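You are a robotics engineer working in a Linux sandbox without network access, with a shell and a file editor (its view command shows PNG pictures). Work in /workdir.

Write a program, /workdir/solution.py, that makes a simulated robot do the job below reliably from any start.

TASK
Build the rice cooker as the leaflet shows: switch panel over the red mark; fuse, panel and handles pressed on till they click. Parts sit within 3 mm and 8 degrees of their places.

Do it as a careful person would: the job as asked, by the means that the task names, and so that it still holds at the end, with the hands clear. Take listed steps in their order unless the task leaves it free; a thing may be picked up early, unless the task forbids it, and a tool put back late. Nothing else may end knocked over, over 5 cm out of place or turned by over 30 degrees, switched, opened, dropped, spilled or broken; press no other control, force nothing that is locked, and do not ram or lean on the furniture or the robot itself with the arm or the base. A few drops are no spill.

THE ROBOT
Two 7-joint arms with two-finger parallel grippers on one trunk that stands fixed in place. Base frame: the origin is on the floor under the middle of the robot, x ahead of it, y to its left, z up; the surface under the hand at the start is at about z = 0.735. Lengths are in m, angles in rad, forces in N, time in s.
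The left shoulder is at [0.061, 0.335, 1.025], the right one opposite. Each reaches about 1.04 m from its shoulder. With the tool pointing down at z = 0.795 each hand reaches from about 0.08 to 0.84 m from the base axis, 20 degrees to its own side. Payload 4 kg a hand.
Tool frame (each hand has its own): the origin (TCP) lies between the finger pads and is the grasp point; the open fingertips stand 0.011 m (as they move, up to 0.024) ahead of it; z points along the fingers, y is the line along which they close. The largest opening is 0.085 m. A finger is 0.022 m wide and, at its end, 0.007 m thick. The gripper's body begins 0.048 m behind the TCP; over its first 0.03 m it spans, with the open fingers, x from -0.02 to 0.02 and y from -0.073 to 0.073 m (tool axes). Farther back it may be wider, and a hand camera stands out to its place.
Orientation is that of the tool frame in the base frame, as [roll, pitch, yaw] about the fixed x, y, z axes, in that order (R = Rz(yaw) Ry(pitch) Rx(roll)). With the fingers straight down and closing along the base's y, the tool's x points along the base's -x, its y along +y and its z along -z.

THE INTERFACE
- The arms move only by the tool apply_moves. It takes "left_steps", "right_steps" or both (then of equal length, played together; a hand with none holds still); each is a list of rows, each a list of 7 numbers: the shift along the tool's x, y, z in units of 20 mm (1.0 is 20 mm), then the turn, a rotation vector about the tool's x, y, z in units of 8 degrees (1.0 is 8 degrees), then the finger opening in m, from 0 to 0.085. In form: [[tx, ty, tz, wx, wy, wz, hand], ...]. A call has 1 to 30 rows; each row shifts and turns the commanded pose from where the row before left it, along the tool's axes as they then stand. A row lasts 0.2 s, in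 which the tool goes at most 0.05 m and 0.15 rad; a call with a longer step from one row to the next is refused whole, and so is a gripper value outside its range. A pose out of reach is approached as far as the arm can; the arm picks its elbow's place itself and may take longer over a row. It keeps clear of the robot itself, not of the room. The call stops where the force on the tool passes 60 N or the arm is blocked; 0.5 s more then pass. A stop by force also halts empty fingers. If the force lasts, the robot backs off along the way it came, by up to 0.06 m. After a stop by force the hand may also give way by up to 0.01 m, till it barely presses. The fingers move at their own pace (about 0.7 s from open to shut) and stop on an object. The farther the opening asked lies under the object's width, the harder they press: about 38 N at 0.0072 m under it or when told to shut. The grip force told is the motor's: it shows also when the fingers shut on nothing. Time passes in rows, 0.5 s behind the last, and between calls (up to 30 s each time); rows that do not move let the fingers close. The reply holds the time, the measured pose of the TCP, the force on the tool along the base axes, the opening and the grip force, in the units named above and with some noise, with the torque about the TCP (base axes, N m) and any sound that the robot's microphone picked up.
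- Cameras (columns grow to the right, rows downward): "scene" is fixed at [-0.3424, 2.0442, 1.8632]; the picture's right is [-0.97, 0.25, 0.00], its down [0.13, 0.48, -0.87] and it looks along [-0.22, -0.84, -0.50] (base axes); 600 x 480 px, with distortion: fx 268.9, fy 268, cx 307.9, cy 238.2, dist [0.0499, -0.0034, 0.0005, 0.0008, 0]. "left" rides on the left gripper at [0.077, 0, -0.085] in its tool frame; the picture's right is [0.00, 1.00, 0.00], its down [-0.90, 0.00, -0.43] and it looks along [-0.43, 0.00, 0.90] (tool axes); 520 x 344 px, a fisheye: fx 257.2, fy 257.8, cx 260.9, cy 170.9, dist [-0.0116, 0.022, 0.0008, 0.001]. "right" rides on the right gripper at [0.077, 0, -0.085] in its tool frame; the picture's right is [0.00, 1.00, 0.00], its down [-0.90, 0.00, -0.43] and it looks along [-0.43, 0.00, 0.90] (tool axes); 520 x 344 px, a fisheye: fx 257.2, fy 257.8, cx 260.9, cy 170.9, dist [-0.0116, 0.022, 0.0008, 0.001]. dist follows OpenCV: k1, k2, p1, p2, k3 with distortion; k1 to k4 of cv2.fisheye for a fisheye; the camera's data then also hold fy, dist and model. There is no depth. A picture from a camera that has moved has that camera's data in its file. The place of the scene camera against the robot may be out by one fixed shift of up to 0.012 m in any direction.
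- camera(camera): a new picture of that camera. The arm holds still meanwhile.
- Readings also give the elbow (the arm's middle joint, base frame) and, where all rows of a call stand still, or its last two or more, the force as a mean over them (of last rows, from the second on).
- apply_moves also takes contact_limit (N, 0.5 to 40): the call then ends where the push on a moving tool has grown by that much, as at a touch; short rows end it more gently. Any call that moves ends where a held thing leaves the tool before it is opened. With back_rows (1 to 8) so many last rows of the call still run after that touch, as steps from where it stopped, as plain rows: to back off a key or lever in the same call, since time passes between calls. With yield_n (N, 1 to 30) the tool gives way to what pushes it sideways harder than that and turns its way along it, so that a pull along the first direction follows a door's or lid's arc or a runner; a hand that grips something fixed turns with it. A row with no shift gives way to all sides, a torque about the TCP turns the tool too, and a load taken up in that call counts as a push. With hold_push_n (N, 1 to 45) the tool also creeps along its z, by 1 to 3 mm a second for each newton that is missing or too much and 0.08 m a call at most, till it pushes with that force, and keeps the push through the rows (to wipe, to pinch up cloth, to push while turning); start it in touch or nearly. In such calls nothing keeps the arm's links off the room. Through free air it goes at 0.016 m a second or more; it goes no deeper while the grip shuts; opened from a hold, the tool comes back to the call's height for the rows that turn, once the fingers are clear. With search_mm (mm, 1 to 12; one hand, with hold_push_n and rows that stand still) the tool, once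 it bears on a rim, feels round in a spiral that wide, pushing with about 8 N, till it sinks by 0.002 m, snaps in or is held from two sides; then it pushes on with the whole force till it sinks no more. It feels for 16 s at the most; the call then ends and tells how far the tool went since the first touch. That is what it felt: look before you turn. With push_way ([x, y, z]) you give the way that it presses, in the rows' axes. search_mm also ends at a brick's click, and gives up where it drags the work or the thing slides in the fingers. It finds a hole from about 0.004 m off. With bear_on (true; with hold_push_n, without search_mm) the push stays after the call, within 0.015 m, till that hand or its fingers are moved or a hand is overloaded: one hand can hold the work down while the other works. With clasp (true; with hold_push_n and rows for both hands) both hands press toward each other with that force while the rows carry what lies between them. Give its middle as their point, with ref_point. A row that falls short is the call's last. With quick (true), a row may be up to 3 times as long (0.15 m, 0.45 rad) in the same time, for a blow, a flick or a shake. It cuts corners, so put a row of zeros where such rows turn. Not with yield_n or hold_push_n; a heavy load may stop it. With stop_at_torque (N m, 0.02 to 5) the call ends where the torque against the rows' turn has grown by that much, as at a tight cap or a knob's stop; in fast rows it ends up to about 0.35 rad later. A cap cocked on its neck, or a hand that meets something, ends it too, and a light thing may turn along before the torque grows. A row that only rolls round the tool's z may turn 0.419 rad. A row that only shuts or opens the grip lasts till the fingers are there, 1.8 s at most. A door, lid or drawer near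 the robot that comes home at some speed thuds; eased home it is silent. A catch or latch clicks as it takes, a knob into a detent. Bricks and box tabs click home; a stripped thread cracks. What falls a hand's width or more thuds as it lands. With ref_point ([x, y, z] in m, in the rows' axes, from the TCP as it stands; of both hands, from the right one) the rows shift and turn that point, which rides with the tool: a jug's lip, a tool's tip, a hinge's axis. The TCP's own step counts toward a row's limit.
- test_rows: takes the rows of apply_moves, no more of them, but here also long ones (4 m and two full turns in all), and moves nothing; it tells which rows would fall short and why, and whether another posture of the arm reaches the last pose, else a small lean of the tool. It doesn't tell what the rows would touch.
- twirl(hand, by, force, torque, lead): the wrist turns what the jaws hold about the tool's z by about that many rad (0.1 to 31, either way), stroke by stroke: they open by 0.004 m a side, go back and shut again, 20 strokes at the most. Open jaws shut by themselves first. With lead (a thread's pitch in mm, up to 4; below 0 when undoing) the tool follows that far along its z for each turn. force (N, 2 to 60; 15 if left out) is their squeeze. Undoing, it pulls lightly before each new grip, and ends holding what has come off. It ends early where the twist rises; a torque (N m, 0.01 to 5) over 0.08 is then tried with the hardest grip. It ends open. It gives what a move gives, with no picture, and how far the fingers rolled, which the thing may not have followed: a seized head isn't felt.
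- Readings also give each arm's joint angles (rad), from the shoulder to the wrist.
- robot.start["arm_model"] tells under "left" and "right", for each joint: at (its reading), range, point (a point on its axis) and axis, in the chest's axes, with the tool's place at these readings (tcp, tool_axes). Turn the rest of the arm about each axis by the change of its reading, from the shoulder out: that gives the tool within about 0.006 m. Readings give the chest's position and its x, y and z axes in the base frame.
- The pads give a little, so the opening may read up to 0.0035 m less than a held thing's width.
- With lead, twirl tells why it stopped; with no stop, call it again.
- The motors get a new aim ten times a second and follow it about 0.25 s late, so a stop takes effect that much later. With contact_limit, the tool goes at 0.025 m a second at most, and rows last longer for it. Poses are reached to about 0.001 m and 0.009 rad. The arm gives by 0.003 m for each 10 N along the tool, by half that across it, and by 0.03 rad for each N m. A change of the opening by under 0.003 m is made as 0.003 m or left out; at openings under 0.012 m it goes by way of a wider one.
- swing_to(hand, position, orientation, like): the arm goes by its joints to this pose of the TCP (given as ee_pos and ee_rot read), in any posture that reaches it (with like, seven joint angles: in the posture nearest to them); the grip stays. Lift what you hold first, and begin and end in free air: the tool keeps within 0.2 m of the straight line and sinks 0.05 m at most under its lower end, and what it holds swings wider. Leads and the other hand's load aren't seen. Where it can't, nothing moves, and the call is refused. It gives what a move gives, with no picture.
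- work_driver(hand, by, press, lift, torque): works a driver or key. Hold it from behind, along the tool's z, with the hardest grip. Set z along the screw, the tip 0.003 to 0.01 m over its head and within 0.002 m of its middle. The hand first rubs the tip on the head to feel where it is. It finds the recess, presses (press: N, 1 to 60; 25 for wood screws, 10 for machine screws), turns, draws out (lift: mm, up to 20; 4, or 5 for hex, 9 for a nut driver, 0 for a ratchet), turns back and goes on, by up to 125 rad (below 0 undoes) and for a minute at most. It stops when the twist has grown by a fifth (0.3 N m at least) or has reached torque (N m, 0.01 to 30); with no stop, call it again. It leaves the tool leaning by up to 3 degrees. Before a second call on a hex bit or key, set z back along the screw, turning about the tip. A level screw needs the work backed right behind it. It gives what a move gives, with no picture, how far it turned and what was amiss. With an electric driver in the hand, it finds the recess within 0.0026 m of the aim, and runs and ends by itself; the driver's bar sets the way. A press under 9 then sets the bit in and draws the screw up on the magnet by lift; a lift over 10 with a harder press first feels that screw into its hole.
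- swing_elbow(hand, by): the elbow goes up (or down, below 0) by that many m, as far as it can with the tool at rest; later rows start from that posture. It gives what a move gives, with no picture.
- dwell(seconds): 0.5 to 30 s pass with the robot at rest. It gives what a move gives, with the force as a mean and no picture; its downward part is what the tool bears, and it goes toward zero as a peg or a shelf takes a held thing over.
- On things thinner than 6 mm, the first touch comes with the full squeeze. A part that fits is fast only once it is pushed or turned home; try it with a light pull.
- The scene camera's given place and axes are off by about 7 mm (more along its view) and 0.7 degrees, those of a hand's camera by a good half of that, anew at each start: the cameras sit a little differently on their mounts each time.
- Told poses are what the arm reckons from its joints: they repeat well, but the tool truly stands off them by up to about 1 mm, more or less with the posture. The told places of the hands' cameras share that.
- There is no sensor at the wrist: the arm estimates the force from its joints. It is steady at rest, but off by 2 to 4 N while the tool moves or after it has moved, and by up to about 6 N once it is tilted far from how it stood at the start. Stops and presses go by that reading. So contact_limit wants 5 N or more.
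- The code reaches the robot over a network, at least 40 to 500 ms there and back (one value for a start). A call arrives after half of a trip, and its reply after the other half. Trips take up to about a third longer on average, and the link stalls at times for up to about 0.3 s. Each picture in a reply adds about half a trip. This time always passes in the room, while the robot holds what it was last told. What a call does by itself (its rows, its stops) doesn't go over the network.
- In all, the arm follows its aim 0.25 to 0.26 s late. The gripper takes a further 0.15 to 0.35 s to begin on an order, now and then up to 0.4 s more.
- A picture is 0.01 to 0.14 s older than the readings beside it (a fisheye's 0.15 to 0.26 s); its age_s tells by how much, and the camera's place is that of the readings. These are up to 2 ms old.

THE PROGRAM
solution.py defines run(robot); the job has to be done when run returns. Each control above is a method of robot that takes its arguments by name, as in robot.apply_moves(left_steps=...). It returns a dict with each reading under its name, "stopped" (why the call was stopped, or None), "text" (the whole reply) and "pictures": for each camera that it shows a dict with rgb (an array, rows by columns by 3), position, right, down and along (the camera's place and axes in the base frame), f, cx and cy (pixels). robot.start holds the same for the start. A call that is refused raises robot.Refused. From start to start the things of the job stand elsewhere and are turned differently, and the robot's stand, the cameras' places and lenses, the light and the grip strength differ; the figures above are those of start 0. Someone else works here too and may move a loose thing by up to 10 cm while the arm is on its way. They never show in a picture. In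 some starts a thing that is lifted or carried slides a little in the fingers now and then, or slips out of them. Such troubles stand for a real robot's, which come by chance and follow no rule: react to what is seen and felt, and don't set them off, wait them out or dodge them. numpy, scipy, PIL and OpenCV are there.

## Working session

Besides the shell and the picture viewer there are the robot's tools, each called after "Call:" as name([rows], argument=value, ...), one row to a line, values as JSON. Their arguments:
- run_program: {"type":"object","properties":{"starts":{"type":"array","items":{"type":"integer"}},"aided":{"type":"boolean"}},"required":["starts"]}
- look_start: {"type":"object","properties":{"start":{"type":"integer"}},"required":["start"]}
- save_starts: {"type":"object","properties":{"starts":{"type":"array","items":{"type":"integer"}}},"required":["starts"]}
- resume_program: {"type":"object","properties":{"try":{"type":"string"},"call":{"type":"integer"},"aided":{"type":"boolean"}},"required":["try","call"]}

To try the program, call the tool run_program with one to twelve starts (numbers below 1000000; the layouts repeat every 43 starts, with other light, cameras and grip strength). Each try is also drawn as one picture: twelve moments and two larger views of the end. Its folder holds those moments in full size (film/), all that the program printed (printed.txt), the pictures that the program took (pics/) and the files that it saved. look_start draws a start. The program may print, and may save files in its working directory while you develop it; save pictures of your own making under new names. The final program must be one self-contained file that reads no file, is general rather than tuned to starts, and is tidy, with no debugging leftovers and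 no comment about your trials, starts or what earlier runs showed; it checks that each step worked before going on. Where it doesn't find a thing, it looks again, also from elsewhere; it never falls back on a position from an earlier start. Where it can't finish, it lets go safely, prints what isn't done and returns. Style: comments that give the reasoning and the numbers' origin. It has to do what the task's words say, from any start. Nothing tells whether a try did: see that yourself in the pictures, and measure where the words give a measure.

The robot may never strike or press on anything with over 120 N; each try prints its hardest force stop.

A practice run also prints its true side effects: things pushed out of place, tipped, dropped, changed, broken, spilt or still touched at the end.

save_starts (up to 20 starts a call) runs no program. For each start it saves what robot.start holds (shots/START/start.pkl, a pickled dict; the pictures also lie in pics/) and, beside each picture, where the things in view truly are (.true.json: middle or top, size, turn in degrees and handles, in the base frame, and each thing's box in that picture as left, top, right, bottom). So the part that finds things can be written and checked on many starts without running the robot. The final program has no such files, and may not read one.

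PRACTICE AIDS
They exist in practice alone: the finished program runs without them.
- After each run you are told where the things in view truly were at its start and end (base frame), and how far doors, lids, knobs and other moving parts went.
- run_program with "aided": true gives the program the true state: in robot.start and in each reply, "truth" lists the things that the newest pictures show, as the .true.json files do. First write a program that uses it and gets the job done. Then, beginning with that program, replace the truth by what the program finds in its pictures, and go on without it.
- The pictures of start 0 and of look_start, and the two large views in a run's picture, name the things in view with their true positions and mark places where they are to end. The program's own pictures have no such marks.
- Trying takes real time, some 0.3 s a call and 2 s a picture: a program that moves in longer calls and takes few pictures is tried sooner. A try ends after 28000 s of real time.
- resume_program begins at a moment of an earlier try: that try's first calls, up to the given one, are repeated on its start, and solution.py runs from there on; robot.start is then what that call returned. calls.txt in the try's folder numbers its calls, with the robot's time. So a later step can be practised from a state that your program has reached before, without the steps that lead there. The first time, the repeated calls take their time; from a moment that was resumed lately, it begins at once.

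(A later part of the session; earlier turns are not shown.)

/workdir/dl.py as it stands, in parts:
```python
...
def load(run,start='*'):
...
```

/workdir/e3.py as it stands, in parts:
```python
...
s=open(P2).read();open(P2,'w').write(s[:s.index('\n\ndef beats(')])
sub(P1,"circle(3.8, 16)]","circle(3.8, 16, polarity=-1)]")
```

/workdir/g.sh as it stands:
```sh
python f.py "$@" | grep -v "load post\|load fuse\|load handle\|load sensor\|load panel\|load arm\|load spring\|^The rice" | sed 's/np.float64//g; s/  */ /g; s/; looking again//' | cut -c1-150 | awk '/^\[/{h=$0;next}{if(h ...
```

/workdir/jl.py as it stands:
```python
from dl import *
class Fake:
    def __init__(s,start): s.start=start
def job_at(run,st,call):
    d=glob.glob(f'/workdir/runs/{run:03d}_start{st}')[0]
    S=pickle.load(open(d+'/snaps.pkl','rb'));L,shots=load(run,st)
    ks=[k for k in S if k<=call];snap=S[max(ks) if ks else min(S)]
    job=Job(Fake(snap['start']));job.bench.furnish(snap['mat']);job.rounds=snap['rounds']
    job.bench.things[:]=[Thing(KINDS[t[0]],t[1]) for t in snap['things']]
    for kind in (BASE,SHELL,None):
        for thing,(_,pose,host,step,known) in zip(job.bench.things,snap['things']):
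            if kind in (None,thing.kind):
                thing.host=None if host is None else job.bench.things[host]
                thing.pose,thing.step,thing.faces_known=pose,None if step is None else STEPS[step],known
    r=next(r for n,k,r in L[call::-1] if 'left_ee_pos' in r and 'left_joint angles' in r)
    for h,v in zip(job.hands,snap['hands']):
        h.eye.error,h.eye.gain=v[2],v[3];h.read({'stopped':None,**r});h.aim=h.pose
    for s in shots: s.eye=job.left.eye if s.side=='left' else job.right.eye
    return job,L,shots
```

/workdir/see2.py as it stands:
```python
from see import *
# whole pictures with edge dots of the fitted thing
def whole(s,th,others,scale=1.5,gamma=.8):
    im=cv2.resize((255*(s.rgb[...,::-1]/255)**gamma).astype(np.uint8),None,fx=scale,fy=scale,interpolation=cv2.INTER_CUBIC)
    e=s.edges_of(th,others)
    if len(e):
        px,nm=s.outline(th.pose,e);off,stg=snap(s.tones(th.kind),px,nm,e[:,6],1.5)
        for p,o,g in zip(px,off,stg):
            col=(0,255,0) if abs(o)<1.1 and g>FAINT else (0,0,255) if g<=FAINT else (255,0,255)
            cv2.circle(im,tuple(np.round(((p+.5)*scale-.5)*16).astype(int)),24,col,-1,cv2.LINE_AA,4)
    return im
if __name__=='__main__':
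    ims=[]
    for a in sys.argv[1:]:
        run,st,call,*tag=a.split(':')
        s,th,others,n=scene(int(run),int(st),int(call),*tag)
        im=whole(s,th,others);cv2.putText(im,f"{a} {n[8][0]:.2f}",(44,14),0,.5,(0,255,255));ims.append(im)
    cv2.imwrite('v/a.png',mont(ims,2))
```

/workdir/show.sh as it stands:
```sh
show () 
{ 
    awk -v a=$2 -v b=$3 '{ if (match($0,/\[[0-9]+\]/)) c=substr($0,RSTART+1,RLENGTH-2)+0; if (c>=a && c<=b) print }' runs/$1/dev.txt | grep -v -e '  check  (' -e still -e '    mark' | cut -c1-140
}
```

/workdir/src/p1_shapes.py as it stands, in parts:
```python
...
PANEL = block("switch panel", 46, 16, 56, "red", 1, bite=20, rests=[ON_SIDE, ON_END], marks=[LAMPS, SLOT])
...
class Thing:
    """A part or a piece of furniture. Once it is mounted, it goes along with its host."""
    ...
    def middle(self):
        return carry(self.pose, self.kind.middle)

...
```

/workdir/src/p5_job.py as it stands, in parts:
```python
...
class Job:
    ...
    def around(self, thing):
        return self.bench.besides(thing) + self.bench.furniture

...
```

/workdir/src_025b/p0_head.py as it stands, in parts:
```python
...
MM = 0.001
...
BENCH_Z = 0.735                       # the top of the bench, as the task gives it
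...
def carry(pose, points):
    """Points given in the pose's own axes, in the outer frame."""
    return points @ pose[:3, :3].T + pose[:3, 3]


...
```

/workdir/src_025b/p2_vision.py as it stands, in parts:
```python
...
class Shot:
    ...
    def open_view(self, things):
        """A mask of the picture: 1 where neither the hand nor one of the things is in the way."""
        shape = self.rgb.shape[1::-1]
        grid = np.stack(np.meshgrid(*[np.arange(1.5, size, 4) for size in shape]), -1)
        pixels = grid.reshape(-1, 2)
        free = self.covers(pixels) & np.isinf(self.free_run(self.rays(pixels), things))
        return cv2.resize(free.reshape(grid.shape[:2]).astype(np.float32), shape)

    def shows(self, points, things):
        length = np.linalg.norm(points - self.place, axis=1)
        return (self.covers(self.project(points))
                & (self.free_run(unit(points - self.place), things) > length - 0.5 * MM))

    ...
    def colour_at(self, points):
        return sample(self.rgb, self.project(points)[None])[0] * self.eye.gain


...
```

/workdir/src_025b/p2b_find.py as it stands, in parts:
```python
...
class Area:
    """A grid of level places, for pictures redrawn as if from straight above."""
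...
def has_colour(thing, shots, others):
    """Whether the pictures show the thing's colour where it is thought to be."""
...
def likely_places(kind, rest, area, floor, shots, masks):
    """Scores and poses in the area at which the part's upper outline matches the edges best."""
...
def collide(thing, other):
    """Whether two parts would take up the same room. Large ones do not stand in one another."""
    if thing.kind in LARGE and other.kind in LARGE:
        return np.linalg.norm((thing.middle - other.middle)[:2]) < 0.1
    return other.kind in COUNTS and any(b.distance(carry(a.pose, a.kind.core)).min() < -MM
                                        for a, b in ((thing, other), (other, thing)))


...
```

```bash
cd /workdir && cat src/p1_shapes.py
```

```text
# ---------------------------------------------------------------- shapes (built from millimetres)
# An edge sample is a row of seven numbers: a point, the tangent there, and a polarity:
# +1 where the inside of the outline is the brighter side, -1 the darker, 0 if it varies.

def line(start, end, polarity=0):
    start, end = np.array(start) * MM, np.array(end) * MM
    count = int(np.clip(np.linalg.norm(end - start) / (2 * MM), 3, 16))
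    share = (np.arange(count)[:, None] + 1) / (count + 1)
    return np.c_[start + share * (end - start), np.tile([*unit(end - start), polarity], (count, 1))]


def circle(radius, z, at=(0, 0), polarity=0):
    count = int(np.clip(3 * radius, 12, 90))
    angle = np.arange(count) * 2 * np.pi / count
    cos, sin, one = np.cos(angle), np.sin(angle), np.ones(count)
    return np.c_[np.c_[at[0] + radius * cos, at[1] + radius * sin, z * one] * MM,
                 -sin, cos, 0 * one, polarity * one]


def rectangle(xs, ys, z, polarity=0):
    corners = [(xs[0], ys[0], z), (xs[1], ys[0], z), (xs[1], ys[1], z), (xs[0], ys[1], z)]
    return np.vstack([line(corners[i - 1], corners[i], polarity) for i in range(4)])


def slab(low, high, eye, rays):
    """Where rays enter and leave the space between two values of each coordinate."""
    rays = np.where(np.abs(rays) < 1e-9, 1e-9, rays)
    first, second = (low - eye) / rays, (high - eye) / rays
    return np.minimum(first, second), np.maximum(first, second)


SKIN = 0.3 * MM     # rays meet a solid this far under its surface, so it does not hide its own edges


class Box:
    def __init__(self, xs, ys, zs):
        self.spans = [sorted(xs), sorted(ys), sorted(zs)]
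        self.low, self.high = np.array(self.spans).T * MM

    def distance(self, points):
        out = np.maximum(self.low - points, points - self.high)
        return np.linalg.norm(np.maximum(out, 0), axis=1) + np.minimum(out.max(1), 0)

    def hit(self, eye, rays):
        """How far each ray goes before it meets the solid."""
        enter, leave = slab(self.low + SKIN, self.high - SKIN, eye, rays)
        enter, leave = enter.max(1), leave.min(1)
        return np.where((enter < leave) & (leave > 0), enter, np.inf)

    def top(self, polarity):
        xs, ys, zs = self.spans
        return rectangle(xs, ys, zs[1], polarity)

    def edges(self):
        xs, ys, zs = self.spans
        return np.vstack([rectangle(xs, ys, z) for z in zs]
                         + [line((x, y, zs[0]), (x, y, zs[1])) for x in xs for y in ys])


class Tube:
    """An upright cylinder, with a bore or without."""

    def __init__(self, radius, zs, bore=0, at=(0, 0)):
        self.sizes = radius, zs, at
        self.radius, self.bore, self.at = radius * MM, bore * MM, np.array(at) * MM
        self.low = np.r_[self.at - self.radius, zs[0] * MM]
        self.high = np.r_[self.at + self.radius, zs[1] * MM]

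    def distance(self, points):
        radius = np.linalg.norm(points[:, :2] - self.at, axis=1)
        across = np.maximum(radius - self.radius, self.bore - radius if self.bore else -1)
        along = np.maximum(self.low[2] - points[:, 2], points[:, 2] - self.high[2])
        return (np.hypot(np.maximum(across, 0), np.maximum(along, 0))
                + np.minimum(np.maximum(across, along), 0))

    def _within(self, radius, eye, rays):
        offset = eye[:2] - self.at
        square = (rays[:, :2] ** 2).sum(1) + 1e-12
        middle = -rays[:, :2] @ offset / square
        rest = middle ** 2 - (offset @ offset - radius ** 2) / square
        half = np.where(rest > 0, np.sqrt(np.abs(rest)), -np.inf)
        return middle - half, middle + half

    def hit(self, eye, rays):
        enter, leave = slab(self.low[2] + SKIN, self.high[2] - SKIN, eye[2], rays[:, 2])
        near, far = self._within(self.radius - SKIN, eye, rays)
        enter, leave = np.maximum(enter, near), np.minimum(leave, far)
        if self.bore:
            near, far = self._within(self.bore + SKIN, eye, rays)
            enter = np.where((near < enter) & (enter < far), far, enter)
        return np.where((enter < leave) & (leave > 0), enter, np.inf)

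    def edges(self):
        radius, zs, at = self.sizes
        return np.vstack([circle(radius, z, at) for z in zs])

    def flanks(self, eye):
        """The two straight lines of its outline, seen from the eye."""
        radius, zs, at = self.sizes
        offset = eye[:2] - self.at
        heading = np.arctan2(offset[1], offset[0])
        spread = np.arccos(min(1, self.radius / np.linalg.norm(offset)))
        feet = [np.add(at, polar(radius, (heading + side * spread) / DEG)) for side in (-1, 1)]
        return np.vstack([line((*foot, zs[0]), (*foot, zs[1])) for foot in feet])


Pinch = namedtuple("Pinch", "point direction width cost")
Mark = namedtuple("Mark", "normal light dark channel contrast size")


class Kind:
    """A sort of part, upright, with the origin in the middle of its underside.

    solids:  what the hand must keep clear of, and what hides other things
    edges:   what the cameras see of it; flanked are the tubes whose sides show as well
    alike:   the turns that leave it the same; a round part has them in steps of 15 degrees
    pinches: where the fingers may close
    bite:    how far under its top the fingertips may reach, in mm
    rests:   the ways it can lie on the bench besides upright
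    spare:   how much wider than the part the fingers come down, in mm
    release: how far they open to let it go, in mm
    marks:   what tells apart the faces that its outline leaves alike
    """

    def __init__(self, name, solids, edges, colour, folds, pinches=(), bite=0, spare=12, release=6,
                 flanked=(), flips=False, rests=(), marks=()):
        self.name, self.solids, self.colour = name, solids, colour
        self.flanked, self.marks = flanked, marks
        self.edges = np.vstack(edges)
        self.low = np.min([solid.low for solid in solids], axis=0)
        self.high = np.max([solid.high for solid in solids], axis=0)
        self.middle = np.r_[0, 0, self.high[2] / 2]
        self.folds, self.round, self.rests = folds, folds == ROUND, [np.eye(3), *rests]
        self.alike = [spin(2 * np.pi * i / folds) for i in range(folds)]
        if flips:
            over = frame(2 * self.middle, turn(np.pi * X))
            self.alike += [pose @ over for pose in self.alike]
        self.pinches, self.bite, self.spare, self.release = pinches, bite * MM, spare * MM, release * MM
        self.skin = np.vstack([solid.edges()[::2, :3] for solid in solids])
        self.reach = np.linalg.norm(self.skin - self.middle, axis=1).max()
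        cloud = np.random.default_rng(0).uniform(self.low, self.high, (3000, 3))
        self.core = cloud[self.distance(cloud) < -0.5 * MM][:80]

    def distance(self, points):
        return np.min([solid.distance(points) for solid in self.solids], axis=0)


ROUND = 24
RED, GREEN = 0, 1
ON_SIDE, ON_END = turn(np.pi / 2 * X), turn(np.pi / 2 * Y)
HEADINGS = range(0, 360, 15)
PIN_CIRCLE = [polar(42, angle) for angle in (90, 210, 330)]
SOCKET = polar(44, 30)
THERMOSTAT = polar(44, 150)
FRONT_BLADE, FRONT_LEDGE = 91.8, 6      # radius of the blade, height of the ledge under it
SIDE_BLADE, SIDE_LEDGE = 95, 68


def pinch(x, y, degrees, width, cost=0):
    return Pinch(np.array([x, y, 0]) * MM, np.array([*polar(1, degrees), 0]), width * MM, cost)


def across(width):
    """Pinches through the axis of a round part."""
    return [pinch(0, 0, angle, width) for angle in HEADINGS if angle < 180]


def on_wall(inner, outer):
    """Pinches with one finger on either side of a ring."""
    return [pinch(*polar((inner + outer) / 2, angle), angle, outer - inner) for angle in HEADINGS]


def under_flange(wall, flange, overhang, width, lean):
    """Pinches on a flanged rim. Upright pads would touch the flange alone, and the pot would
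    swing about it; so they lean until the outer fingertip props the wall below."""
    pinches = []
    for angle in HEADINGS:
        out = np.array([*polar(1, angle), 0])
        direction = np.cos(lean * DEG) * out - np.sin(lean * DEG) * Z
        tip = wall * out + (flange - overhang / np.tan(lean * DEG)) * Z - width / 2 * direction
        pinches.append(Pinch(tip * MM, direction, width * MM, 0))
    return pinches


def patch(xs, ys, zs):
    return np.array(list(itertools.product(xs, ys, zs))) * MM


def block(name, length, width, height, colour, folds, **more):
    """Pinches through the middle, and 5 mm off it to keep the fingers farther from something.
    The edges are rounded, so they show 0.3 mm within the box."""
    box = Box((-length / 2, length / 2), (-width / 2, width / 2), (0, height))
    seen = Box(*np.add(box.spans, (0.3, -0.3)))
    pinches = [Pinch((height / 2 * Z + offset) * MM, axis, size * MM, 0.3 * offset.any())
               for axis, size in ((X, length), (Y, width), (Z, height))
               for offset in (0 * X, *(5 * np.eye(3)), *(-5 * np.eye(3))) if offset @ axis == 0]
    return Kind(name, [box], [seen.edges()], colour, folds, pinches, **more)


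# All sizes were triangulated from close pictures of the parts.
# The base's red mark, the shell's front ledge and the switch arm's bar point along -y.
SOCKET_BOX = Box((SOCKET[0] - 16.4, SOCKET[0] + 16.4), (SOCKET[1] - 9.4, SOCKET[1] + 9.4), (8, 14))
BASE = Kind(
    "base",
    [Tube(81, (0, 8)), Tube(81, (8, 16), 72), Tube(76.5, (16, 26), 72), Tube(4.8, (8, 26)),
     Tube(8, (8, 18.7), at=THERMOSTAT), *[Tube(3, (8, 18), at=pin) for pin in PIN_CIRCLE],
     SOCKET_BOX,
     Box((-9.5, -5.5), (-62, -50), (8, 18)), Box((5.5, 9.5), (-62, -50), (8, 18))],
    [circle(72.1, 25.9, polarity=-1), circle(72, 8.8, polarity=1), circle(81, 15.9),
     circle(3.6, 26, polarity=1), circle(8, 18.7, THERMOSTAT, 1),
     *[circle(2.2, 18, pin, 1) for pin in PIN_CIRCLE], SOCKET_BOX.top(1)],
    "dark", 1)
POST_TUBE = Tube(7.6, (0, 22), 3.3)
POST = Kind("ceramic post", [POST_TUBE], [POST_TUBE.edges(), circle(3.4, 20.7)], "pale", ROUND,
            across(15.2), bite=15, flanked=[POST_TUBE], flips=True, rests=[ON_SIDE])
LETTERS = patch(range(-10, 11), (-1.5, 0, 1.5), [16])
FUSE = block("thermal fuse", 26, 12, 16, "orange", 2, bite=8, rests=[ON_SIDE, ON_END],
             marks=[Mark(Z, LETTERS, LETTERS, RED, 0.17, 3 * MM)])
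LEVER = Kind(
    "switch arm", [Tube(11, (0, 8), 5.5), Box((-4.5, 4.5), (-67, -9), (0, 8))],
    [circle(11, 8), circle(6.3, 8, polarity=-1), line((-4.5, -12, 8), (-4.5, -67, 8)),
     line((4.5, -67, 8), (4.5, -12, 8)), line((-4.5, -67, 8), (4.5, -67, 8))],
    "pale", 1, [pinch(0, -28, 0, 9), pinch(0, -42, 0, 9, 1), pinch(0, -55, 0, 9, 2),
                *[pinch(0, 0, angle, 22, 2.5) for angle in (0, 15, -15)]], bite=6)
SPRING_TUBE = Tube(8, (0, 12), 6)
SPRING = Kind("sensor spring", [SPRING_TUBE], [circle(8.05, z, polarity=1) for z in (1, 11.3)],
              "gold", ROUND, across(16), bite=9, flanked=[SPRING_TUBE], flips=True, rests=[ON_SIDE])
# A flat pad, 22 mm wide, meets the plate's bore 8.3 mm from its middle.
PLATE = Kind(
    "heating plate", [Tube(60, (11, 19), 13.8), *[Tube(3, (0, 11), at=pin) for pin in PIN_CIRCLE]],
    [circle(60.2, 19.3), circle(60, 11), circle(13.8, 18.3), *[circle(4.2, 19, pin) for pin in PIN_CIRCLE]],
    "pale", 3, on_wall(8.3, 60), bite=9, spare=8)
SENSOR_TUBE = Tube(12.4, (0, 16))
DOT = Mark(Z, patch((-6, 6), (-6, 6), [16]), patch((-1, 1), (-1, 1), [16]), GREEN, 0.3, 7 * MM)
SENSOR = Kind("pot sensor", [SENSOR_TUBE], [SENSOR_TUBE.edges(), circle(3.8, 16, polarity=-1)], "pale", ROUND,
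              across(24.8), bite=9, flanked=[SENSOR_TUBE], rests=[ON_SIDE], marks=[DOT])
SHELL_TUBE = Tube(81, (0, 100), 77)
LEDGES = [Box((-20.5, 20.5), (-100, -80), (0, FRONT_LEDGE)),
          *[Box((80 * s, 102 * s), (-15.3, 15.3), (SIDE_LEDGE - 4, SIDE_LEDGE)) for s in (-1, 1)]]
BLADES = [Box((-10, 10), (-FRONT_BLADE - 2, -FRONT_BLADE + 2), (FRONT_LEDGE, 20.6)),
          *[Box((SIDE_BLADE * s - 2.2, SIDE_BLADE * s + 2.2), (-10, 10), (SIDE_LEDGE, 78.6)) for s in (-1, 1)]]
SHELL = Kind(
    "shell", [SHELL_TUBE, *LEDGES, *BLADES],
    [circle(81, 100, polarity=1), circle(77, 99.7, polarity=-1), circle(81, 0), circle(77, 1),
     *[box.top(-1) for box in LEDGES], *[box.top(1) for box in BLADES]],
    "pale", 1, on_wall(76.2, 81), bite=20, spare=20, flanked=[SHELL_TUBE])
LAMPS = Mark(-Y, patch((-12, -10, 10, 12), [-8], (46, 48)), patch((-19, -2, 2, 19), [-8], (46, 48)), GREEN, 0.4, 8 * MM)
SLOT = Mark(-Z, patch((-19, -17, 17, 19), (-1, 1), [0]), patch((-7, -3, 3, 7), (-1, 1), [0]), RED, 0.3, 8 * MM)
PANEL = block("switch panel", 46, 16, 56, "red", 1, bite=20, rests=[ON_SIDE, ON_END], marks=[LAMPS, SLOT])
HANDLE = block("side handle", 46, 22, 17, "dark", 2, bite=11, rests=[ON_SIDE, ON_END], marks=[SLOT])
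POT_TUBE = Tube(71.8, (7, 88), 68.7)
POT = Kind(
    "inner pot", [POT_TUBE, Tube(77, (86, 89.4), 70), Tube(69, (0, 10))],
    [circle(76.8, 89.4, polarity=1), circle(68.8, 88, polarity=-1), circle(72, 8), circle(68.9, 9.9)],
    "dark", ROUND, under_flange(71.8, 86, 4.3, 8.4, 25), spare=24, release=11, flanked=[POT_TUBE])
KNOB_TUBE = Tube(15, (31, 42))
LID = Kind(
    "lid", [Tube(66, (0, 8)), Tube(78, (8, 10.6)), Tube(55, (10, 17)), Tube(30, (17, 22)),
            Tube(7, (22, 31)), KNOB_TUBE],
    [circle(78, 10.2), circle(15.2, 42)], "pale", ROUND, across(30), bite=12, spare=16,
    flanked=[KNOB_TUBE])

COUNTS = {SHELL: 1, BASE: 1, POT: 1, LID: 1, PLATE: 1,
          PANEL: 1, FUSE: 1, LEVER: 1, HANDLE: 2, SENSOR: 1, SPRING: 1, POST: 3}
LARGE = [SHELL, BASE, POT, LID, PLATE]
# Where the shut fingers push the parts that have play in their seats: the radius of the face (a
# wall from inside, the knob from outside) and a height so low that the part slides and does not tip.
SHOVES = {SHELL: (77 * MM, 68 * MM), POT: (68.7 * MM, 57 * MM), LID: (-15 * MM, 32 * MM)}
FLOORS = {BASE: 8 * MM, PLATE: 19 * MM}       # level faces on which a dropped part may come to lie


def obstacle(name, solid):
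    return Kind(name, [solid], [solid.edges()], None, 1)


# The furniture keeps its place around the middle of the blue mat (x ahead, y to the left).
MAT_HALF = np.array([185, 350]) * MM
WALL = obstacle("wall", Box((-700, 700), (-500, -385), (-100, 900)))
NEXT_PLACE = obstacle("next workplace", Box((-200, 400), (375, 1000), (0, 70)))
LEAFLET = obstacle("leaflet", Box((0, 60), (-215, 215), (0, 340)))
LEAFLET_ON_MAT = frame((178 * MM, 0, 0), turn(37 * DEG * Y))
IDLE_HAND = obstacle("other hand", Tube(105, (-30, 400)))
# The bright brims of pot and lid are easily taken for the shell's rim in their shadow,
# so they count as hiding what lies within 5 mm of them.
BRIMS = {POT: obstacle("brim", Tube(82, (88, 89), 73)), LID: obstacle("brim", Tube(82, (9, 10), 73))}


class Thing:
    """A part or a piece of furniture. Once it is mounted, it goes along with its host."""

    def __init__(self, kind, pose):
        self.kind, self.host, self.step = kind, None, None
        self.pose = pose
        self.faces_known = not kind.marks

    @property
    def pose(self):
        return self.host.pose @ self._pose if self.host else self._pose

    @pose.setter
    def pose(self, pose):
        self._pose = inverse(self.host.pose) @ pose if self.host else pose

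    @property
    def middle(self):
        return carry(self.pose, self.kind.middle)

    def distance(self, points):
        return self.kind.distance(carry(inverse(self.pose), points))

    def hit(self, eye, rays):
        eye, rays = carry(inverse(self.pose), eye), rays @ self.pose[:3, :3]
        enter, leave = slab(self.kind.low, self.kind.high, eye, rays)
        near, length = enter.max(1) < leave.min(1), np.full(len(rays), np.inf)
        if near.any():
            length[near] = np.min([solid.hit(eye, rays[near]) for solid in self.kind.solids], axis=0)
        return length


def resting(kind, x, y, heading, rest=np.eye(3), floor=BENCH_Z):
    """The pose of a part that rests at the height of the floor, with its middle over x, y."""
    axes = turn(heading * Z) @ rest
    middle = axes @ kind.middle
    return frame((x - middle[0], y - middle[1], floor - (kind.skin @ axes[2]).min()), axes)


# ---------------------------------------------------------------- the gripper

CAMERA = np.array([0.077, 0, -0.085])         # in the tool frame, as the task gives them
CAMERA_AXES = np.array([[0, 1, 0], [-0.9026, 0, -0.4305], [-0.4305, 0, 0.9026]]).T
WRIST = 0.31                                  # from the tool point back to the wrist's middle
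PAD = 11 * MM                                 # half a finger's width


def tip_ahead(opening):
    """How far the fingertips stand ahead of the tool point: they swing on 57.5 mm links,
    from 11 mm when open to 24 mm when shut."""
    return np.sqrt(0.0575 ** 2 - (opening / 2 - 0.0055) ** 2) - 0.033


def pad_edges(side):
    """The edges of one open finger's pad that the hand's own camera sees."""
    return np.vstack([line((-10.6, 42.6 * side, -24), (-10.6, 42.6 * side, 6), side),
                      line((-8, 42.6 * side, 9.9), (8, 42.6 * side, 9.9), side),
                      line((11, 44 * side, -26), (11, 44 * side, 6), -side),
                      line((11, 49.2 * side, -26), (11, 49.2 * side, -3), side),
                      line((11, 44 * side, 6.5), (11, 49 * side, 6.5), side),
                      line((11, 44 * side, -27.2), (11, 49 * side, -27.2), side)])


PADS = Kind("pads", [Box((-8, 8), (45 * side, 48 * side), (-24, 5)) for side in (-1, 1)],
            [pad_edges(side) for side in (-1, 1)], None, 1)


@cache
def hand_balls(opening):
    """Balls (x, y, z, radius) that cover the hand, measured in pictures of one hand by the other.
    The fingers are bare points; all the rest is made some 4 mm too large."""
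    half, tip = opening / 2 / MM, tip_ahead(opening) / MM
    balls = [(x, side * (half + y), tip - back, 0)
             for side in (-1, 1) for x in (-11, -4, 4, 11)
             for back, thick in ((0, 7), (5, 9), (11, 11), (18, 13), (26, 14), (36, 15))
             for y in (0, thick)]
    for side, x in itertools.product((-1, 1), (-9, 9)):
        balls += [(x, side * (half + y), tip - 50, 12) for y in (8, 24)]
        balls += [(x, side * y, z, 14) for y, z in ((half / 2 + 42, -58), (60, -80), (30, -60))]
    balls += [(x, y, -60, 13) for x in (-9, 9) for y in (-12, 12)]
    balls += [(0, 0, -85, 30), (-43, -10, -92, 18), (-43, 10, -92, 18), (-43, 0, -108, 22),
              (82, 0, -98, 27), (55, 0, -115, 18), (60, -25, -148, 29), (60, 25, -148, 29)]
    balls += [(0, 0, z, 44) for z in (-125, -160, -195)]
    balls += [(0, 0, z, 56) for z in (-235, -275, -310)]
    return np.array(balls) * MM


def hand_screens(opening):
    """Boxes that hide from the hand's camera what the fingers and their links hide."""
    half, tip = opening / 2 / MM, tip_ahead(opening) / MM
    boxes = [Box((-21, 21), (-78, 78), (-100, tip - 52))]
    for side in (-1, 1):
        boxes += [Box((-12.5, 12.5), (side * half, side * (half + 15)), (tip - 40, tip + 1.5)),
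                  Box((-21, 21), (side * (half - 3), side * (half + 36)), (-60, tip - 36))]
    return boxes
```

```bash
cd /workdir && python see2.py 27:141:309 27:141:316:seat 27:141:539 27:141:546 && cp v/a.png v/a1.png; . ./show.sh; show 027_start148 424 660 | grep -v check
```

```text
[424] t=808 switch panel down right w46 [360. -10. 743.] h135 l35 -> [360. -10. 735.] h120 l55
  [431] loose panel 0.96/94 d[-0.1 -0.3  0. ] r[-0.  -0.  -0.1] | t-e [0.8 0.3 0. ] tilt 90
  [436] load panel 0.82/94 d[-1.1  0.2  0.7] r[-0.3 -1.8 -0.3] | t-e [ 1.1 -0.8 -0.8] tilt 90
    [438] apply_moves stopped in row 14 (right hand): the held thing left the tool; the commanded pose is now the measured one {'open': (0.0
the switch panel has slipped out of the fingers; looking again
  search switch panel [(0.89, 343, 13, 743, 90), (0.46, 330, 28, 743, 90), (0.36, 686, -11, 787, 0)]
  found switch panel 0.89 [343.  13. 743.] [0. 1. 0.]
  [468] loose panel 0.86/57 d[-2.5  2.3  0. ] r[-0.   0.   0.6] | t-e [ 1.4 -1.2  0. ] tilt 90
  faces False z agree -1.0 y agree -1.0
  [476] loose panel 1.00/58 d[ 0.9 -2.   0. ] r[ 0.   0.  -0.4] | t-e [0.5 0.8 0. ] tilt 90
  faces False z agree -1.0 y agree -1.0
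  [484] loose panel 1.00/94 d[ 1.  -0.3  0. ] r[0.  0.  0.1] | t-e [-0.5  1.1  0. ] tilt 90
  faces True z agree -1.0 y agree -1.0
[484] t=937 switch panel down right w46 [343.  13. 743.] h131 l35 -> [360.  10. 735.] h150 l55
  [493] loose panel 0.94/64 d[-1.1  1.1  0. ] r[0. 0. 0.] | t-e [ 0.6 -0.   0. ] tilt 90
  [498] load panel 0.88/64 d[-0.7  0.2  0.8] r[-0.5  0.7  0. ] | t-e [ 0.4 -0.3 -0.4] tilt 90
  [502] load panel 0.95/64 d[-0.3 -0.2  0.5] r[-0.   0.8 -0.3] | t-e [ 0.6  0.  -1.7] tilt 1
  lower -0.0 False
  [508] loose panel 0.67/94 d[ 0.2 -0.8  0. ] r[ 0.   0.  -0.3] | t-e [-0.2  0.8  0. ] tilt 0
[509] t=987 switch panel SEAT left w46 [360.   9. 763.] h150 l14 -> [683. -13. 759.] h-84 l14
  [518] host shell 0.79/131 d[-0.4 -0.7 -0. ] r[ 0.   0.  -0.1] | t-e [0.  1.2 0. ] tilt 0
  [527] loose panel 1.00/94 d[ 0.3 -0.4  0. ] r[ 0.   0.  -0.5] | t-e [-0.5  1.2  0. ] tilt 0
  [532] load panel 0.99/94 d[-1.1 -0.   1.2] r[ 0.   0.7 -0.2] | t-e [-0.4 -0.5 -0.2] tilt 0
  [536] load panel 0.66/94 d[0.5 0.1 4.4] r[-0.4 10.  -0.1] | t-e [ 2.1 -0.6  5.9] tilt 2
  [541] load panel 0.20/94 d[2.2 0.3 0.4] r[-0.9  3.2  0.3] | t-e [ -5.5  -0.4 -24.2] tilt 49
the switch panel is not in the fingers as it was taken; looking again
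  search switch panel [(0.96, 378, -4, 743, 90), (0.25, 689, -29, 787, 0), (0.14, 398, 2, 763, 0)]
  found switch panel 0.96 [378.  -4. 743.] [0. 1. 0.]
  [577] loose panel 1.00/59 d[-0.4  0.4  0. ] r[-0.   0.  -0.2] | t-e [-0.3  0.4  0. ] tilt 90
  faces False z agree 1.0 y agree 1.0
  [584] loose panel 0.93/60 d[-0.2 -0.5  0. ] r[-0.   0.   0.8] | t-e [-0.2  0.9  0. ] tilt 90
  faces False z agree 1.0 y agree 1.0
  [592] loose panel 0.95/117 d[-0.1 -0.2  0. ] r[-0.   0.  -0.9] | t-e [-0.   1.1  0. ] tilt 90
  faces True z agree 1.0 y agree 1.0
[592] t=1149 switch panel down right w46 [377.  -4. 743.] h121 l35 -> [360. -10. 735.] h120 l55
  [600] loose panel 0.96/94 d[-0.8  0.9  0. ] r[0.  0.  0.5] | t-e [0.8 0.2 0. ] tilt 90
  [605] load panel 0.96/94 d[-0.7 -0.   0.8] r[-0.3 -1.1  0.4] | t-e [ 0.5 -1.1 -1.2] tilt 90
  [609] load panel 0.96/94 d[ 0.1  0.  -0.2] r[-0.1  0.4 -0.1] | t-e [1.  0.7 0.5] tilt 1
  lower 0.0 False
  [615] loose panel 1.00/94 d[ 0.7 -0.9  0. ] r[ 0.   0.  -0.7] | t-e [ 0.3 -0.1  0. ] tilt 0
[617] t=1194 switch panel SEAT left w46 [361. -11. 763.] h119 l14 -> [682. -23. 759.] h-83 l14
  [626] host shell 0.85/131 d[-0.3 -0.7 -0. ] r[0.  0.  0.2] | t-e [-0.   0.8  0. ] tilt 0
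  [635] loose panel 1.00/94 d[ 0.8 -1.7  0. ] r[0.  0.  0.3] | t-e [-0.5  1.6  0. ] tilt 0
  [640] load panel 0.97/94 d[-1.4 -0.   0.9] r[-0.1  0.5  0. ] | t-e [-1.2 -0.5  0.4] tilt 0
    [642] apply_moves stopped in row 8 (left hand): the held thing left the tool; the commanded pose is now the measured one {'heard': 'thud
the switch panel has slipped out of the fingers; looking again
```

View /workdir/v/a1.png

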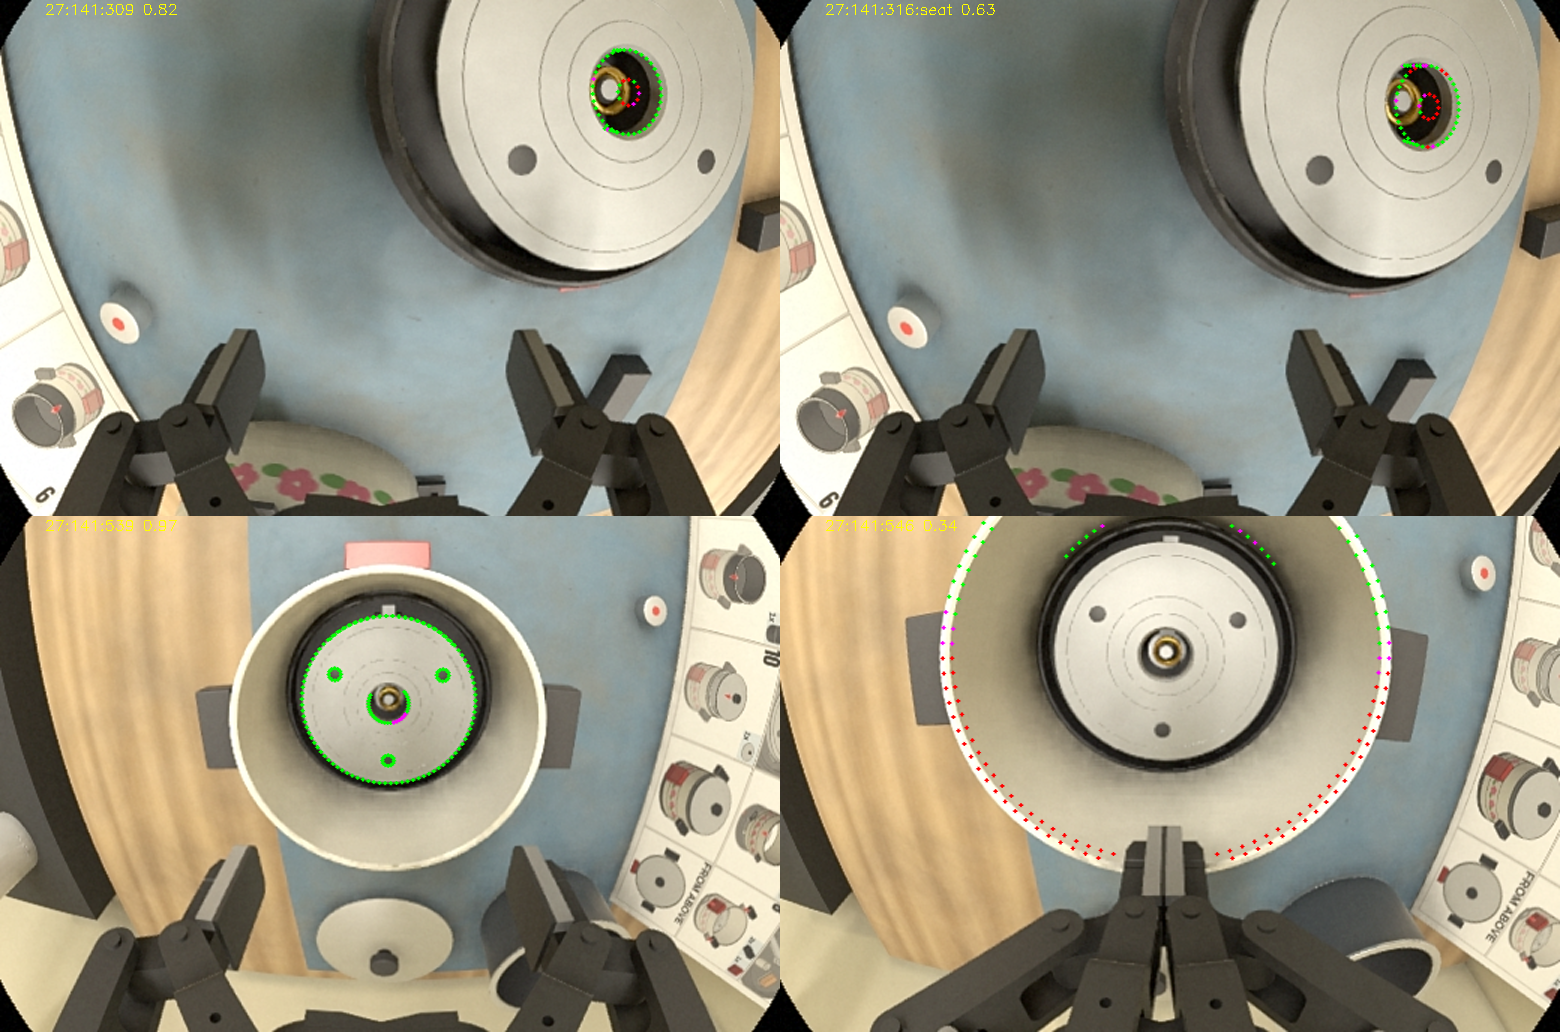

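```bash
cd /workdir && grep -l "host shell.*tilt [2-9]" runs/0*/dev.txt; cat t46.py; python t46.py 27 141 515 536 "rice cooker shell" | head -30; cat > t62.py <<'EOF'
from jl import *
job,L,shots=job_at(27,148,690)
S=[s for s in shots if 643<=s.call<=690]
print(len(S),[s.call for s in S])
job.bench.things=[t for t in job.bench.things if t.kind is not PANEL]
others=job.around(None)
print([(t.kind.name,np.round(t.middle/MM)) for t in job.bench.things if t.host is None])
S=S[:10]
area=Area(*job.bench.corners,1.5*MM)
masks=[s.open_view(others) for s in S]
for rest in PANEL.rests:
    pl=sorted(likely_places(PANEL,rest,area,BENCH_Z,S,masks),key=lambda p:-p[0])[:60]
    for i,(sc,pose) in enumerate(pl):
        t=Thing(PANEL,pose)
        if np.linalg.norm(t.middle[:2]-(.498,.089))<.012:
            pts=carry(pose,PANEL.core)
            print(i,sc,t.middle,has_colour(t,S,others),[o.kind.name for o in others if collide(t,o)])
            print([np.median(s.colour_at(pts[s.shows(pts,others)]),axis=0).round() for s in S if s.shows(pts,others).mean()>.3])
EOF
python t62.py
```

```text
runs/018_start13/dev.txt
runs/027_start141/dev.txt
runs/027_start145/dev.txt
runs/027_start173/dev.txt
import pickle,sys,numpy as np
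run,st,a,b=sys.argv[1],sys.argv[2],int(sys.argv[3]),int(sys.argv[4]); name=sys.argv[5]
L=pickle.load(open(f'runs/{int(run):03d}_start{st}/log.pkl','rb'))
for i in range(a,b+1):
    n,kw,r=L[i]
    for t in r.get('truth') or []:
        if name in t['name']: print(i,n,round(r.get('time_s',0),1),np.round(np.array(t['centre'])*1000,1),t['yaw'],t['tilt'])
515 apply_moves 902.8 [ 591. -150.  801.] -180.0 0
516 apply_moves 904.0 [ 591. -150.  801.] -180.0 0
517 apply_moves 905.4 [ 591. -150.  801.] -180.0 0
518 apply_moves 906.8 [ 591. -150.  801.] -180.0 0
519 camera 0 [ 591. -150.  801.] -180.0 0
520 apply_moves 908.9 [ 591. -150.  801.] -180.0 0
521 apply_moves 914.7 [ 591. -148.  801.] -180.0 0
522 apply_moves 917.1 [ 591. -146.  802.] -180.0 2
523 apply_moves 919.5 [ 591. -144.  803.] -180.0 3
524 apply_moves 921.9 [ 592. -144.  804.] 180.0 4
525 apply_moves 924.2 [ 592. -145.  804.] 180.0 3
526 apply_moves 926.6 [ 592. -145.  804.] 180.0 3
527 apply_moves 928.4 [ 592. -145.  804.] 180.0 3
528 apply_moves 929.4 [ 592. -145.  804.] 180.0 3
529 apply_moves 933.0 [ 592. -145.  804.] 180.0 3
530 apply_moves 935.9 [ 592. -145.  804.] 180.0 3
531 camera 0 [ 592. -145.  804.] 180.0 3
532 apply_moves 938.2 [ 592. -145.  804.] 180.0 3
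533 apply_moves 939.4 [ 592. -145.  804.] 180.0 3
534 camera 0 [ 592. -145.  804.] 180.0 3
535 apply_moves 945.7 [ 592. -145.  804.] 180.0 3
536 camera 0 [ 592. -145.  804.] 180.0 3
22 [644, 645, 648, 650, 652, 654, 658, 660, 662, 664, 667, 669, 671, 673, 676, 678, 680, 682, 683, 684, 687, 689]
[('base', array([ 695., -114.,  748.])), ('inner pot', array([ 707., -357.,  780.])), ('lid', array([ 436., -396.,  756.]))]
0 0.71043944 [0.498 0.089 0.743] False []
[array([240., 188., 202.]), array([201.,  98.,  99.]), array([175., 103., 107.]), array([206., 206., 224.]), array([244., 188., 201.]), array([210.,  80.,  77.]), array([237., 157., 164.]), array([222., 151., 160.])]
```

```bash
cd /workdir && sh g.sh 027:145 | head -40; sh g.sh 027:173 | head -60; cat > t63.py <<'EOF'
import pickle,glob,numpy as np,sys
for d in sorted(glob.glob('runs/02[67]_start*')):
    L=pickle.load(open(d+'/log.pkl','rb'))
    out=[];base=None
    for i,(n,kw,r) in enumerate(L):
        T={t['name']:t for t in r.get('truth') or []}
        s=T.get('rice cooker shell')
        if 'hold_push_n' in kw and s and s['centre'][2]>.795:
            out.append(f"{'|' if kw['hold_push_n']==14 else ''}{s['tilt']}")
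            last=i
            nxt=L[i+1]
            if 'hold_push_n' not in nxt[1]:
                s2=[t for t in L[i+3][2].get('truth') or [] if t['name']=='rice cooker shell']
                out.append(f"-> {s2[0]['tilt'] if s2 else '?'}")
    print(d[5:],' '.join(out))
EOF
python t63.py
```

```text
===== 027_start145
[71] t=158 ceramic post SEAT left w15 [ 354. -145. 746.] h-75 l7 -> [ 593. -138. 743.] h-66 l7
 [104] loose fuse 1.00/60 d[-0.2 1.5 0. ] r[ 0. -0. -4.1] | t-e [ 2.3 -0.1 0. ] tilt 90
[152] t=301 thermal fuse SEAT right w12 [360. -5. 743.] h152 l0 -> [ 635. -154. 743.] h70 l0
 lower 5.5 True
 slide 0
 trial [0. 0.]
[267] t=505 pot sensor SEAT right w25 [ 764. -181. 743.] h15 l7 -> [ 626. -113. 768.] h10 l7
 lower 4.8 True
 slide 0
 lower 4.5 True
 lower 5.3 True
 lower 4.5 True
 lower 4.6 True
 trial [0.9 0. ]
[331] t=612 shell SEAT left w5 [698. 122. 785.] h-93 l0 -> [ 627. -113. 751.] h-110 l0
 [344] load shell 0.86/305 d[-0.8 -0.2 2.5] r[ 0.6 -0. 0.3] | t-e [-0.1 -0.3 -1.3] tilt 1
[387] t=717 side handle SEAT right w46 [ 383. -223. 743.] h112 l7 -> [660. -22. 821.] h70 l7
 [410] host shell 0.52/112 d[ 1. -0. 0.] r[ 0. 0. -0.4] | t-e [0.1 2.4 0. ] tilt 0
[444] t=812 switch panel SEAT right w46 [360. -25. 763.] h-58 l7 -> [541. -83. 759.] h-20 l7
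 [490] host shell 0.77/355 d[-3.7 2.5 0. ] r[ 0. 0. -0.5] | t-e [ 2.2 -0.6 3. ] tilt 3
 centre shell [ 5.5 -2.9] [ 5.3 -2.4] [ 5.4 -2.7]
 [502] host shell 0.45/220 d[1.5 0.6 0. ] r[0. 0. 0.2] | t-e [1.1 0.2 3. ] tilt 3
 [513] host shell 0.55/323 d[ 5.4 -1.7 -0. ] r[ 0. 0. -0.] | t-e [ 0.7 -0.1 0. ] tilt 0
 centre shell [-1.1 -0.6] [-0.9 0.8] [-1. 0.1]
 [525] host shell 0.52/211 d[-0.4 -0.8 0. ] r[0. 0. 0.] | t-e [2.2 3. 0. ] tilt 0
 [535] host shell 0.60/329 d[-0.2 3.3 0. ] r[ 0. 0. -0.1] | t-e [ 0.4 -0.2 0. ] tilt 0
 centre shell [ 0.6 -0.5] [1.1 0.9] [0.9 0.2]
 centre shell [ 0.7 -0.6] [1.1 0.8] [0.9 0.1]
 [569] host shell 0.51/185 d[-0.2 -0.4 0. ] r[0. 0. 0.] | t-e [1.7 2.7 0. ] tilt 0
 [580] host shell 0.57/326 d[1.5 2.9 0. ] r[ 0. 0. -0.1] | t-e [ 0.2 -0.3 0. ] tilt 0
 centre shell [ 0.3 -0.5] [0.9 0.8] [0.6 0.1]
[585] t=1055 inner pot SEAT right w8 [ 712. -361. 780.] h-135 l25 -> [ 626. -113. 780.] h-141 l25
 [601] load pot 0.71/198 d[ 0.1 -8.9 8.2] r[ 7.2 -0. -0. ] | t-e [ 2.2 0.8 -1.4] tilt 8
 centre inner pot [1.3 1.6] [ 0.6 -0.7] [1. 0.4]
 centre inner pot [1. 0.8] [ 0.4 -0.9] [ 0.7 -0. ]
[647] t=1170 lid SEAT right w30 [ 532. -388. 756.] h-90 l0 -> [ 626. -113. 856.] h-96 l0
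 centre lid [0.9 2.7] [ 0.2 -0.5] [0.6 1.1]
 centre lid [-0.3 0.4] [-1. -2.2] [-0.7 -0.9]
 centre lid [1.1 1.8] [ 0.3 -1. ] [0.7 0.4]
===== 027_start173
[23] t=51 ceramic post SEAT right w15 [690. -46. 746.] h90 l0 -> [ 594. -120. 743.] h91 l0
 [30] loose post 0.00/63 d[ 1.3 -18.1 0. ] r[0. 0. 0.] | t-e [ 81.1 -16. 0. ] tilt 0
the ceramic post is not where it was
 search ceramic post [(0.93, 771, -79, 746, 0), (0.46, 424, 127, 743, 90), (0.39, 581, 249, 743, 90), (0.33, 504, -8, 743, 90)]
 found ceramic post 0.93 [771. -79. 746.] [0. 0. 1.]
[334] t=634 side handle SEAT right w46 [ 465. -222. 743.] h-93 l14 -> [ 689. -159. 821.] h-178 l14
 lower 7.4 True
 slide 0
 lower 6.3 True
 trial [-0.9 0. ]
 push 27 False
 push 32 False
 push 38 True
[379] t=722 side handle SEAT left w46 [506. 7. 743.] h-75 l0 -> [ 501. -165. 821.] h2 l0
 [387] host shell 0.40/109 d[2.8 0.9 0. ] r[0. 0. 0.3] | t-e [-4.3 -1.4 4. ] tilt 3
 [406] host shell 0.46/70 d[-0.3 -0.3 0. ] r[ 0. 0. -0.] | t-e [-4. -1.2 4. ] tilt 3
 lower 17.9 True
 slide 11
 lower 21.9 True
 lower 20.2 True
 lower 20.7 True
 lower 22.5 True
 lower 17.8 True
 lower 20.7 True
 lower 21.9 True
 lower 18.2 True
 lower 18.0 True
 slide 11
 lower 22.4 True
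 lower 23.8 True
 lower 25.4 True
 lower 17.8 True
 lower 19.2 True
 lower 18.3 True
 lower 18.1 True
 lower 18.1 True
 lower 18.1 True
 lower 18.0 True
 lower 17.2 True
 lower 16.5 True
 lower 18.2 True
 lower 15.5 True
the side handle does not go into its seat
 [515] still shell 0.49/1442 d[-2.1 -1.1 0. ] r[ 0. 0. -1.2] | t-e [-1. 0.5 4. ] tilt 3
[515] t=984 side handle SEAT right w46 [504. 7. 743.] h104 l0 -> [ 504. -163. 821.] h-179 l0
 lower 8.6 True
 slide 0
 trial [0. 0.]
[601] t=1157 switch panel SEAT right w46 [360. -10. 763.] h-30 l7 -> [ 596. -254. 759.] h90 l7
 lower 11.4 True
 [641] host shell 0.52/99 d[0.2 0.6 0. ] r[0. 0. 0.] | t-e [-0.2 -0.7 0. ] tilt 0
 slide 0
 trial [0. 0.]
 centre shell [0.2 0.5] [-0.5 1.3] [-0.2 0.9]
 centre shell [ 0. -1.3] [-0.1 -0.5] [-0. -0.9]
 centre shell [0.5 0.1] [-0.2 0.9] [0.2 0.5]
[704] t=1344 inner pot SEAT right w8 [ 706. -376. 780.] h-135 l25 -> [ 593. -162. 780.] h-134 l25
 [720] load pot 0.82/192 d[ 0.5 -4.2 3.9] r[ 3.7 -0. 0. ] | t-e [-0.4 0.6 -0.2] tilt 4
 centre inner pot [-0.6 1.9] [0.2 1.2] [-0.2 1.6]
026_start129 |0 0 1 -> 0 |0 0 0 -> 0 |1 1 1 -> 0
026_start130 |2 3 -> 0 |0 0 0 -> 0 |1 4 5 -> 0
026_start131 |1 2 -> 0 |0 0 -> 0 |0 2 2 -> 0
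026_start133 |0 0 -> 0 |2 2 -> 0 |1 2 2 -> 0
026_start134 |0 1 -> 0 |1 2 -> 0 |1 2 2 -> 0
026_start135 |0 1 -> 0 |0 0 0 -> 0 |1 1 -> 0
026_start136 |0 0 -> 0 |2 3 -> 0 |2 3 2 -> 0
026_start137 |1 2 -> 0 |0 0 -> 0 |0 0 0 -> 0
026_start138 
026_start139 
026_start140 |0 0 -> 0 |1 3 4 -> 0 |1 2 2 -> 0
026_start89 |0 0 -> 0 |1 2 -> 0 |2 2 2 -> 0
027_start138 |0 1 -> 0 |0 0 -> 0 |2 3 2 -> 0
027_start139 |0 0 -> 0 |0 0 0 -> 0 |1 2 2 -> 0
027_start141 |0 -> 0 |3 5 6 7 -> 0 |2 3 4 -> 3
027_start142 |0 1 -> 0 |1 1 -> 0 |2 3 -> 0
027_start143 |0 1 -> 0 |2 2 -> 0 |1 2 -> 0
027_start144 |0 2 -> 0 |0 1 -> 0 |1 2 2 -> 0
027_start145 |0 0 -> 0 |1 3 -> 0 |2 3 4 -> 3
027_start146 |1 1 -> 0 |0 0 0 -> 0 |2 3 -> 0
027_start147 |0 0 -> 0 |1 2 -> 0 |2 3 2 -> 0
027_start148 |0 0 -> 0 |3 5 -> 0
027_start172 |0 0 -> 0 |0 0 -> 0 |1 1 1 -> 0
027_start173 |2 4 4 4 5 6 -> 3 |0 0 0 -> 0 |0 1 2 -> 0
```

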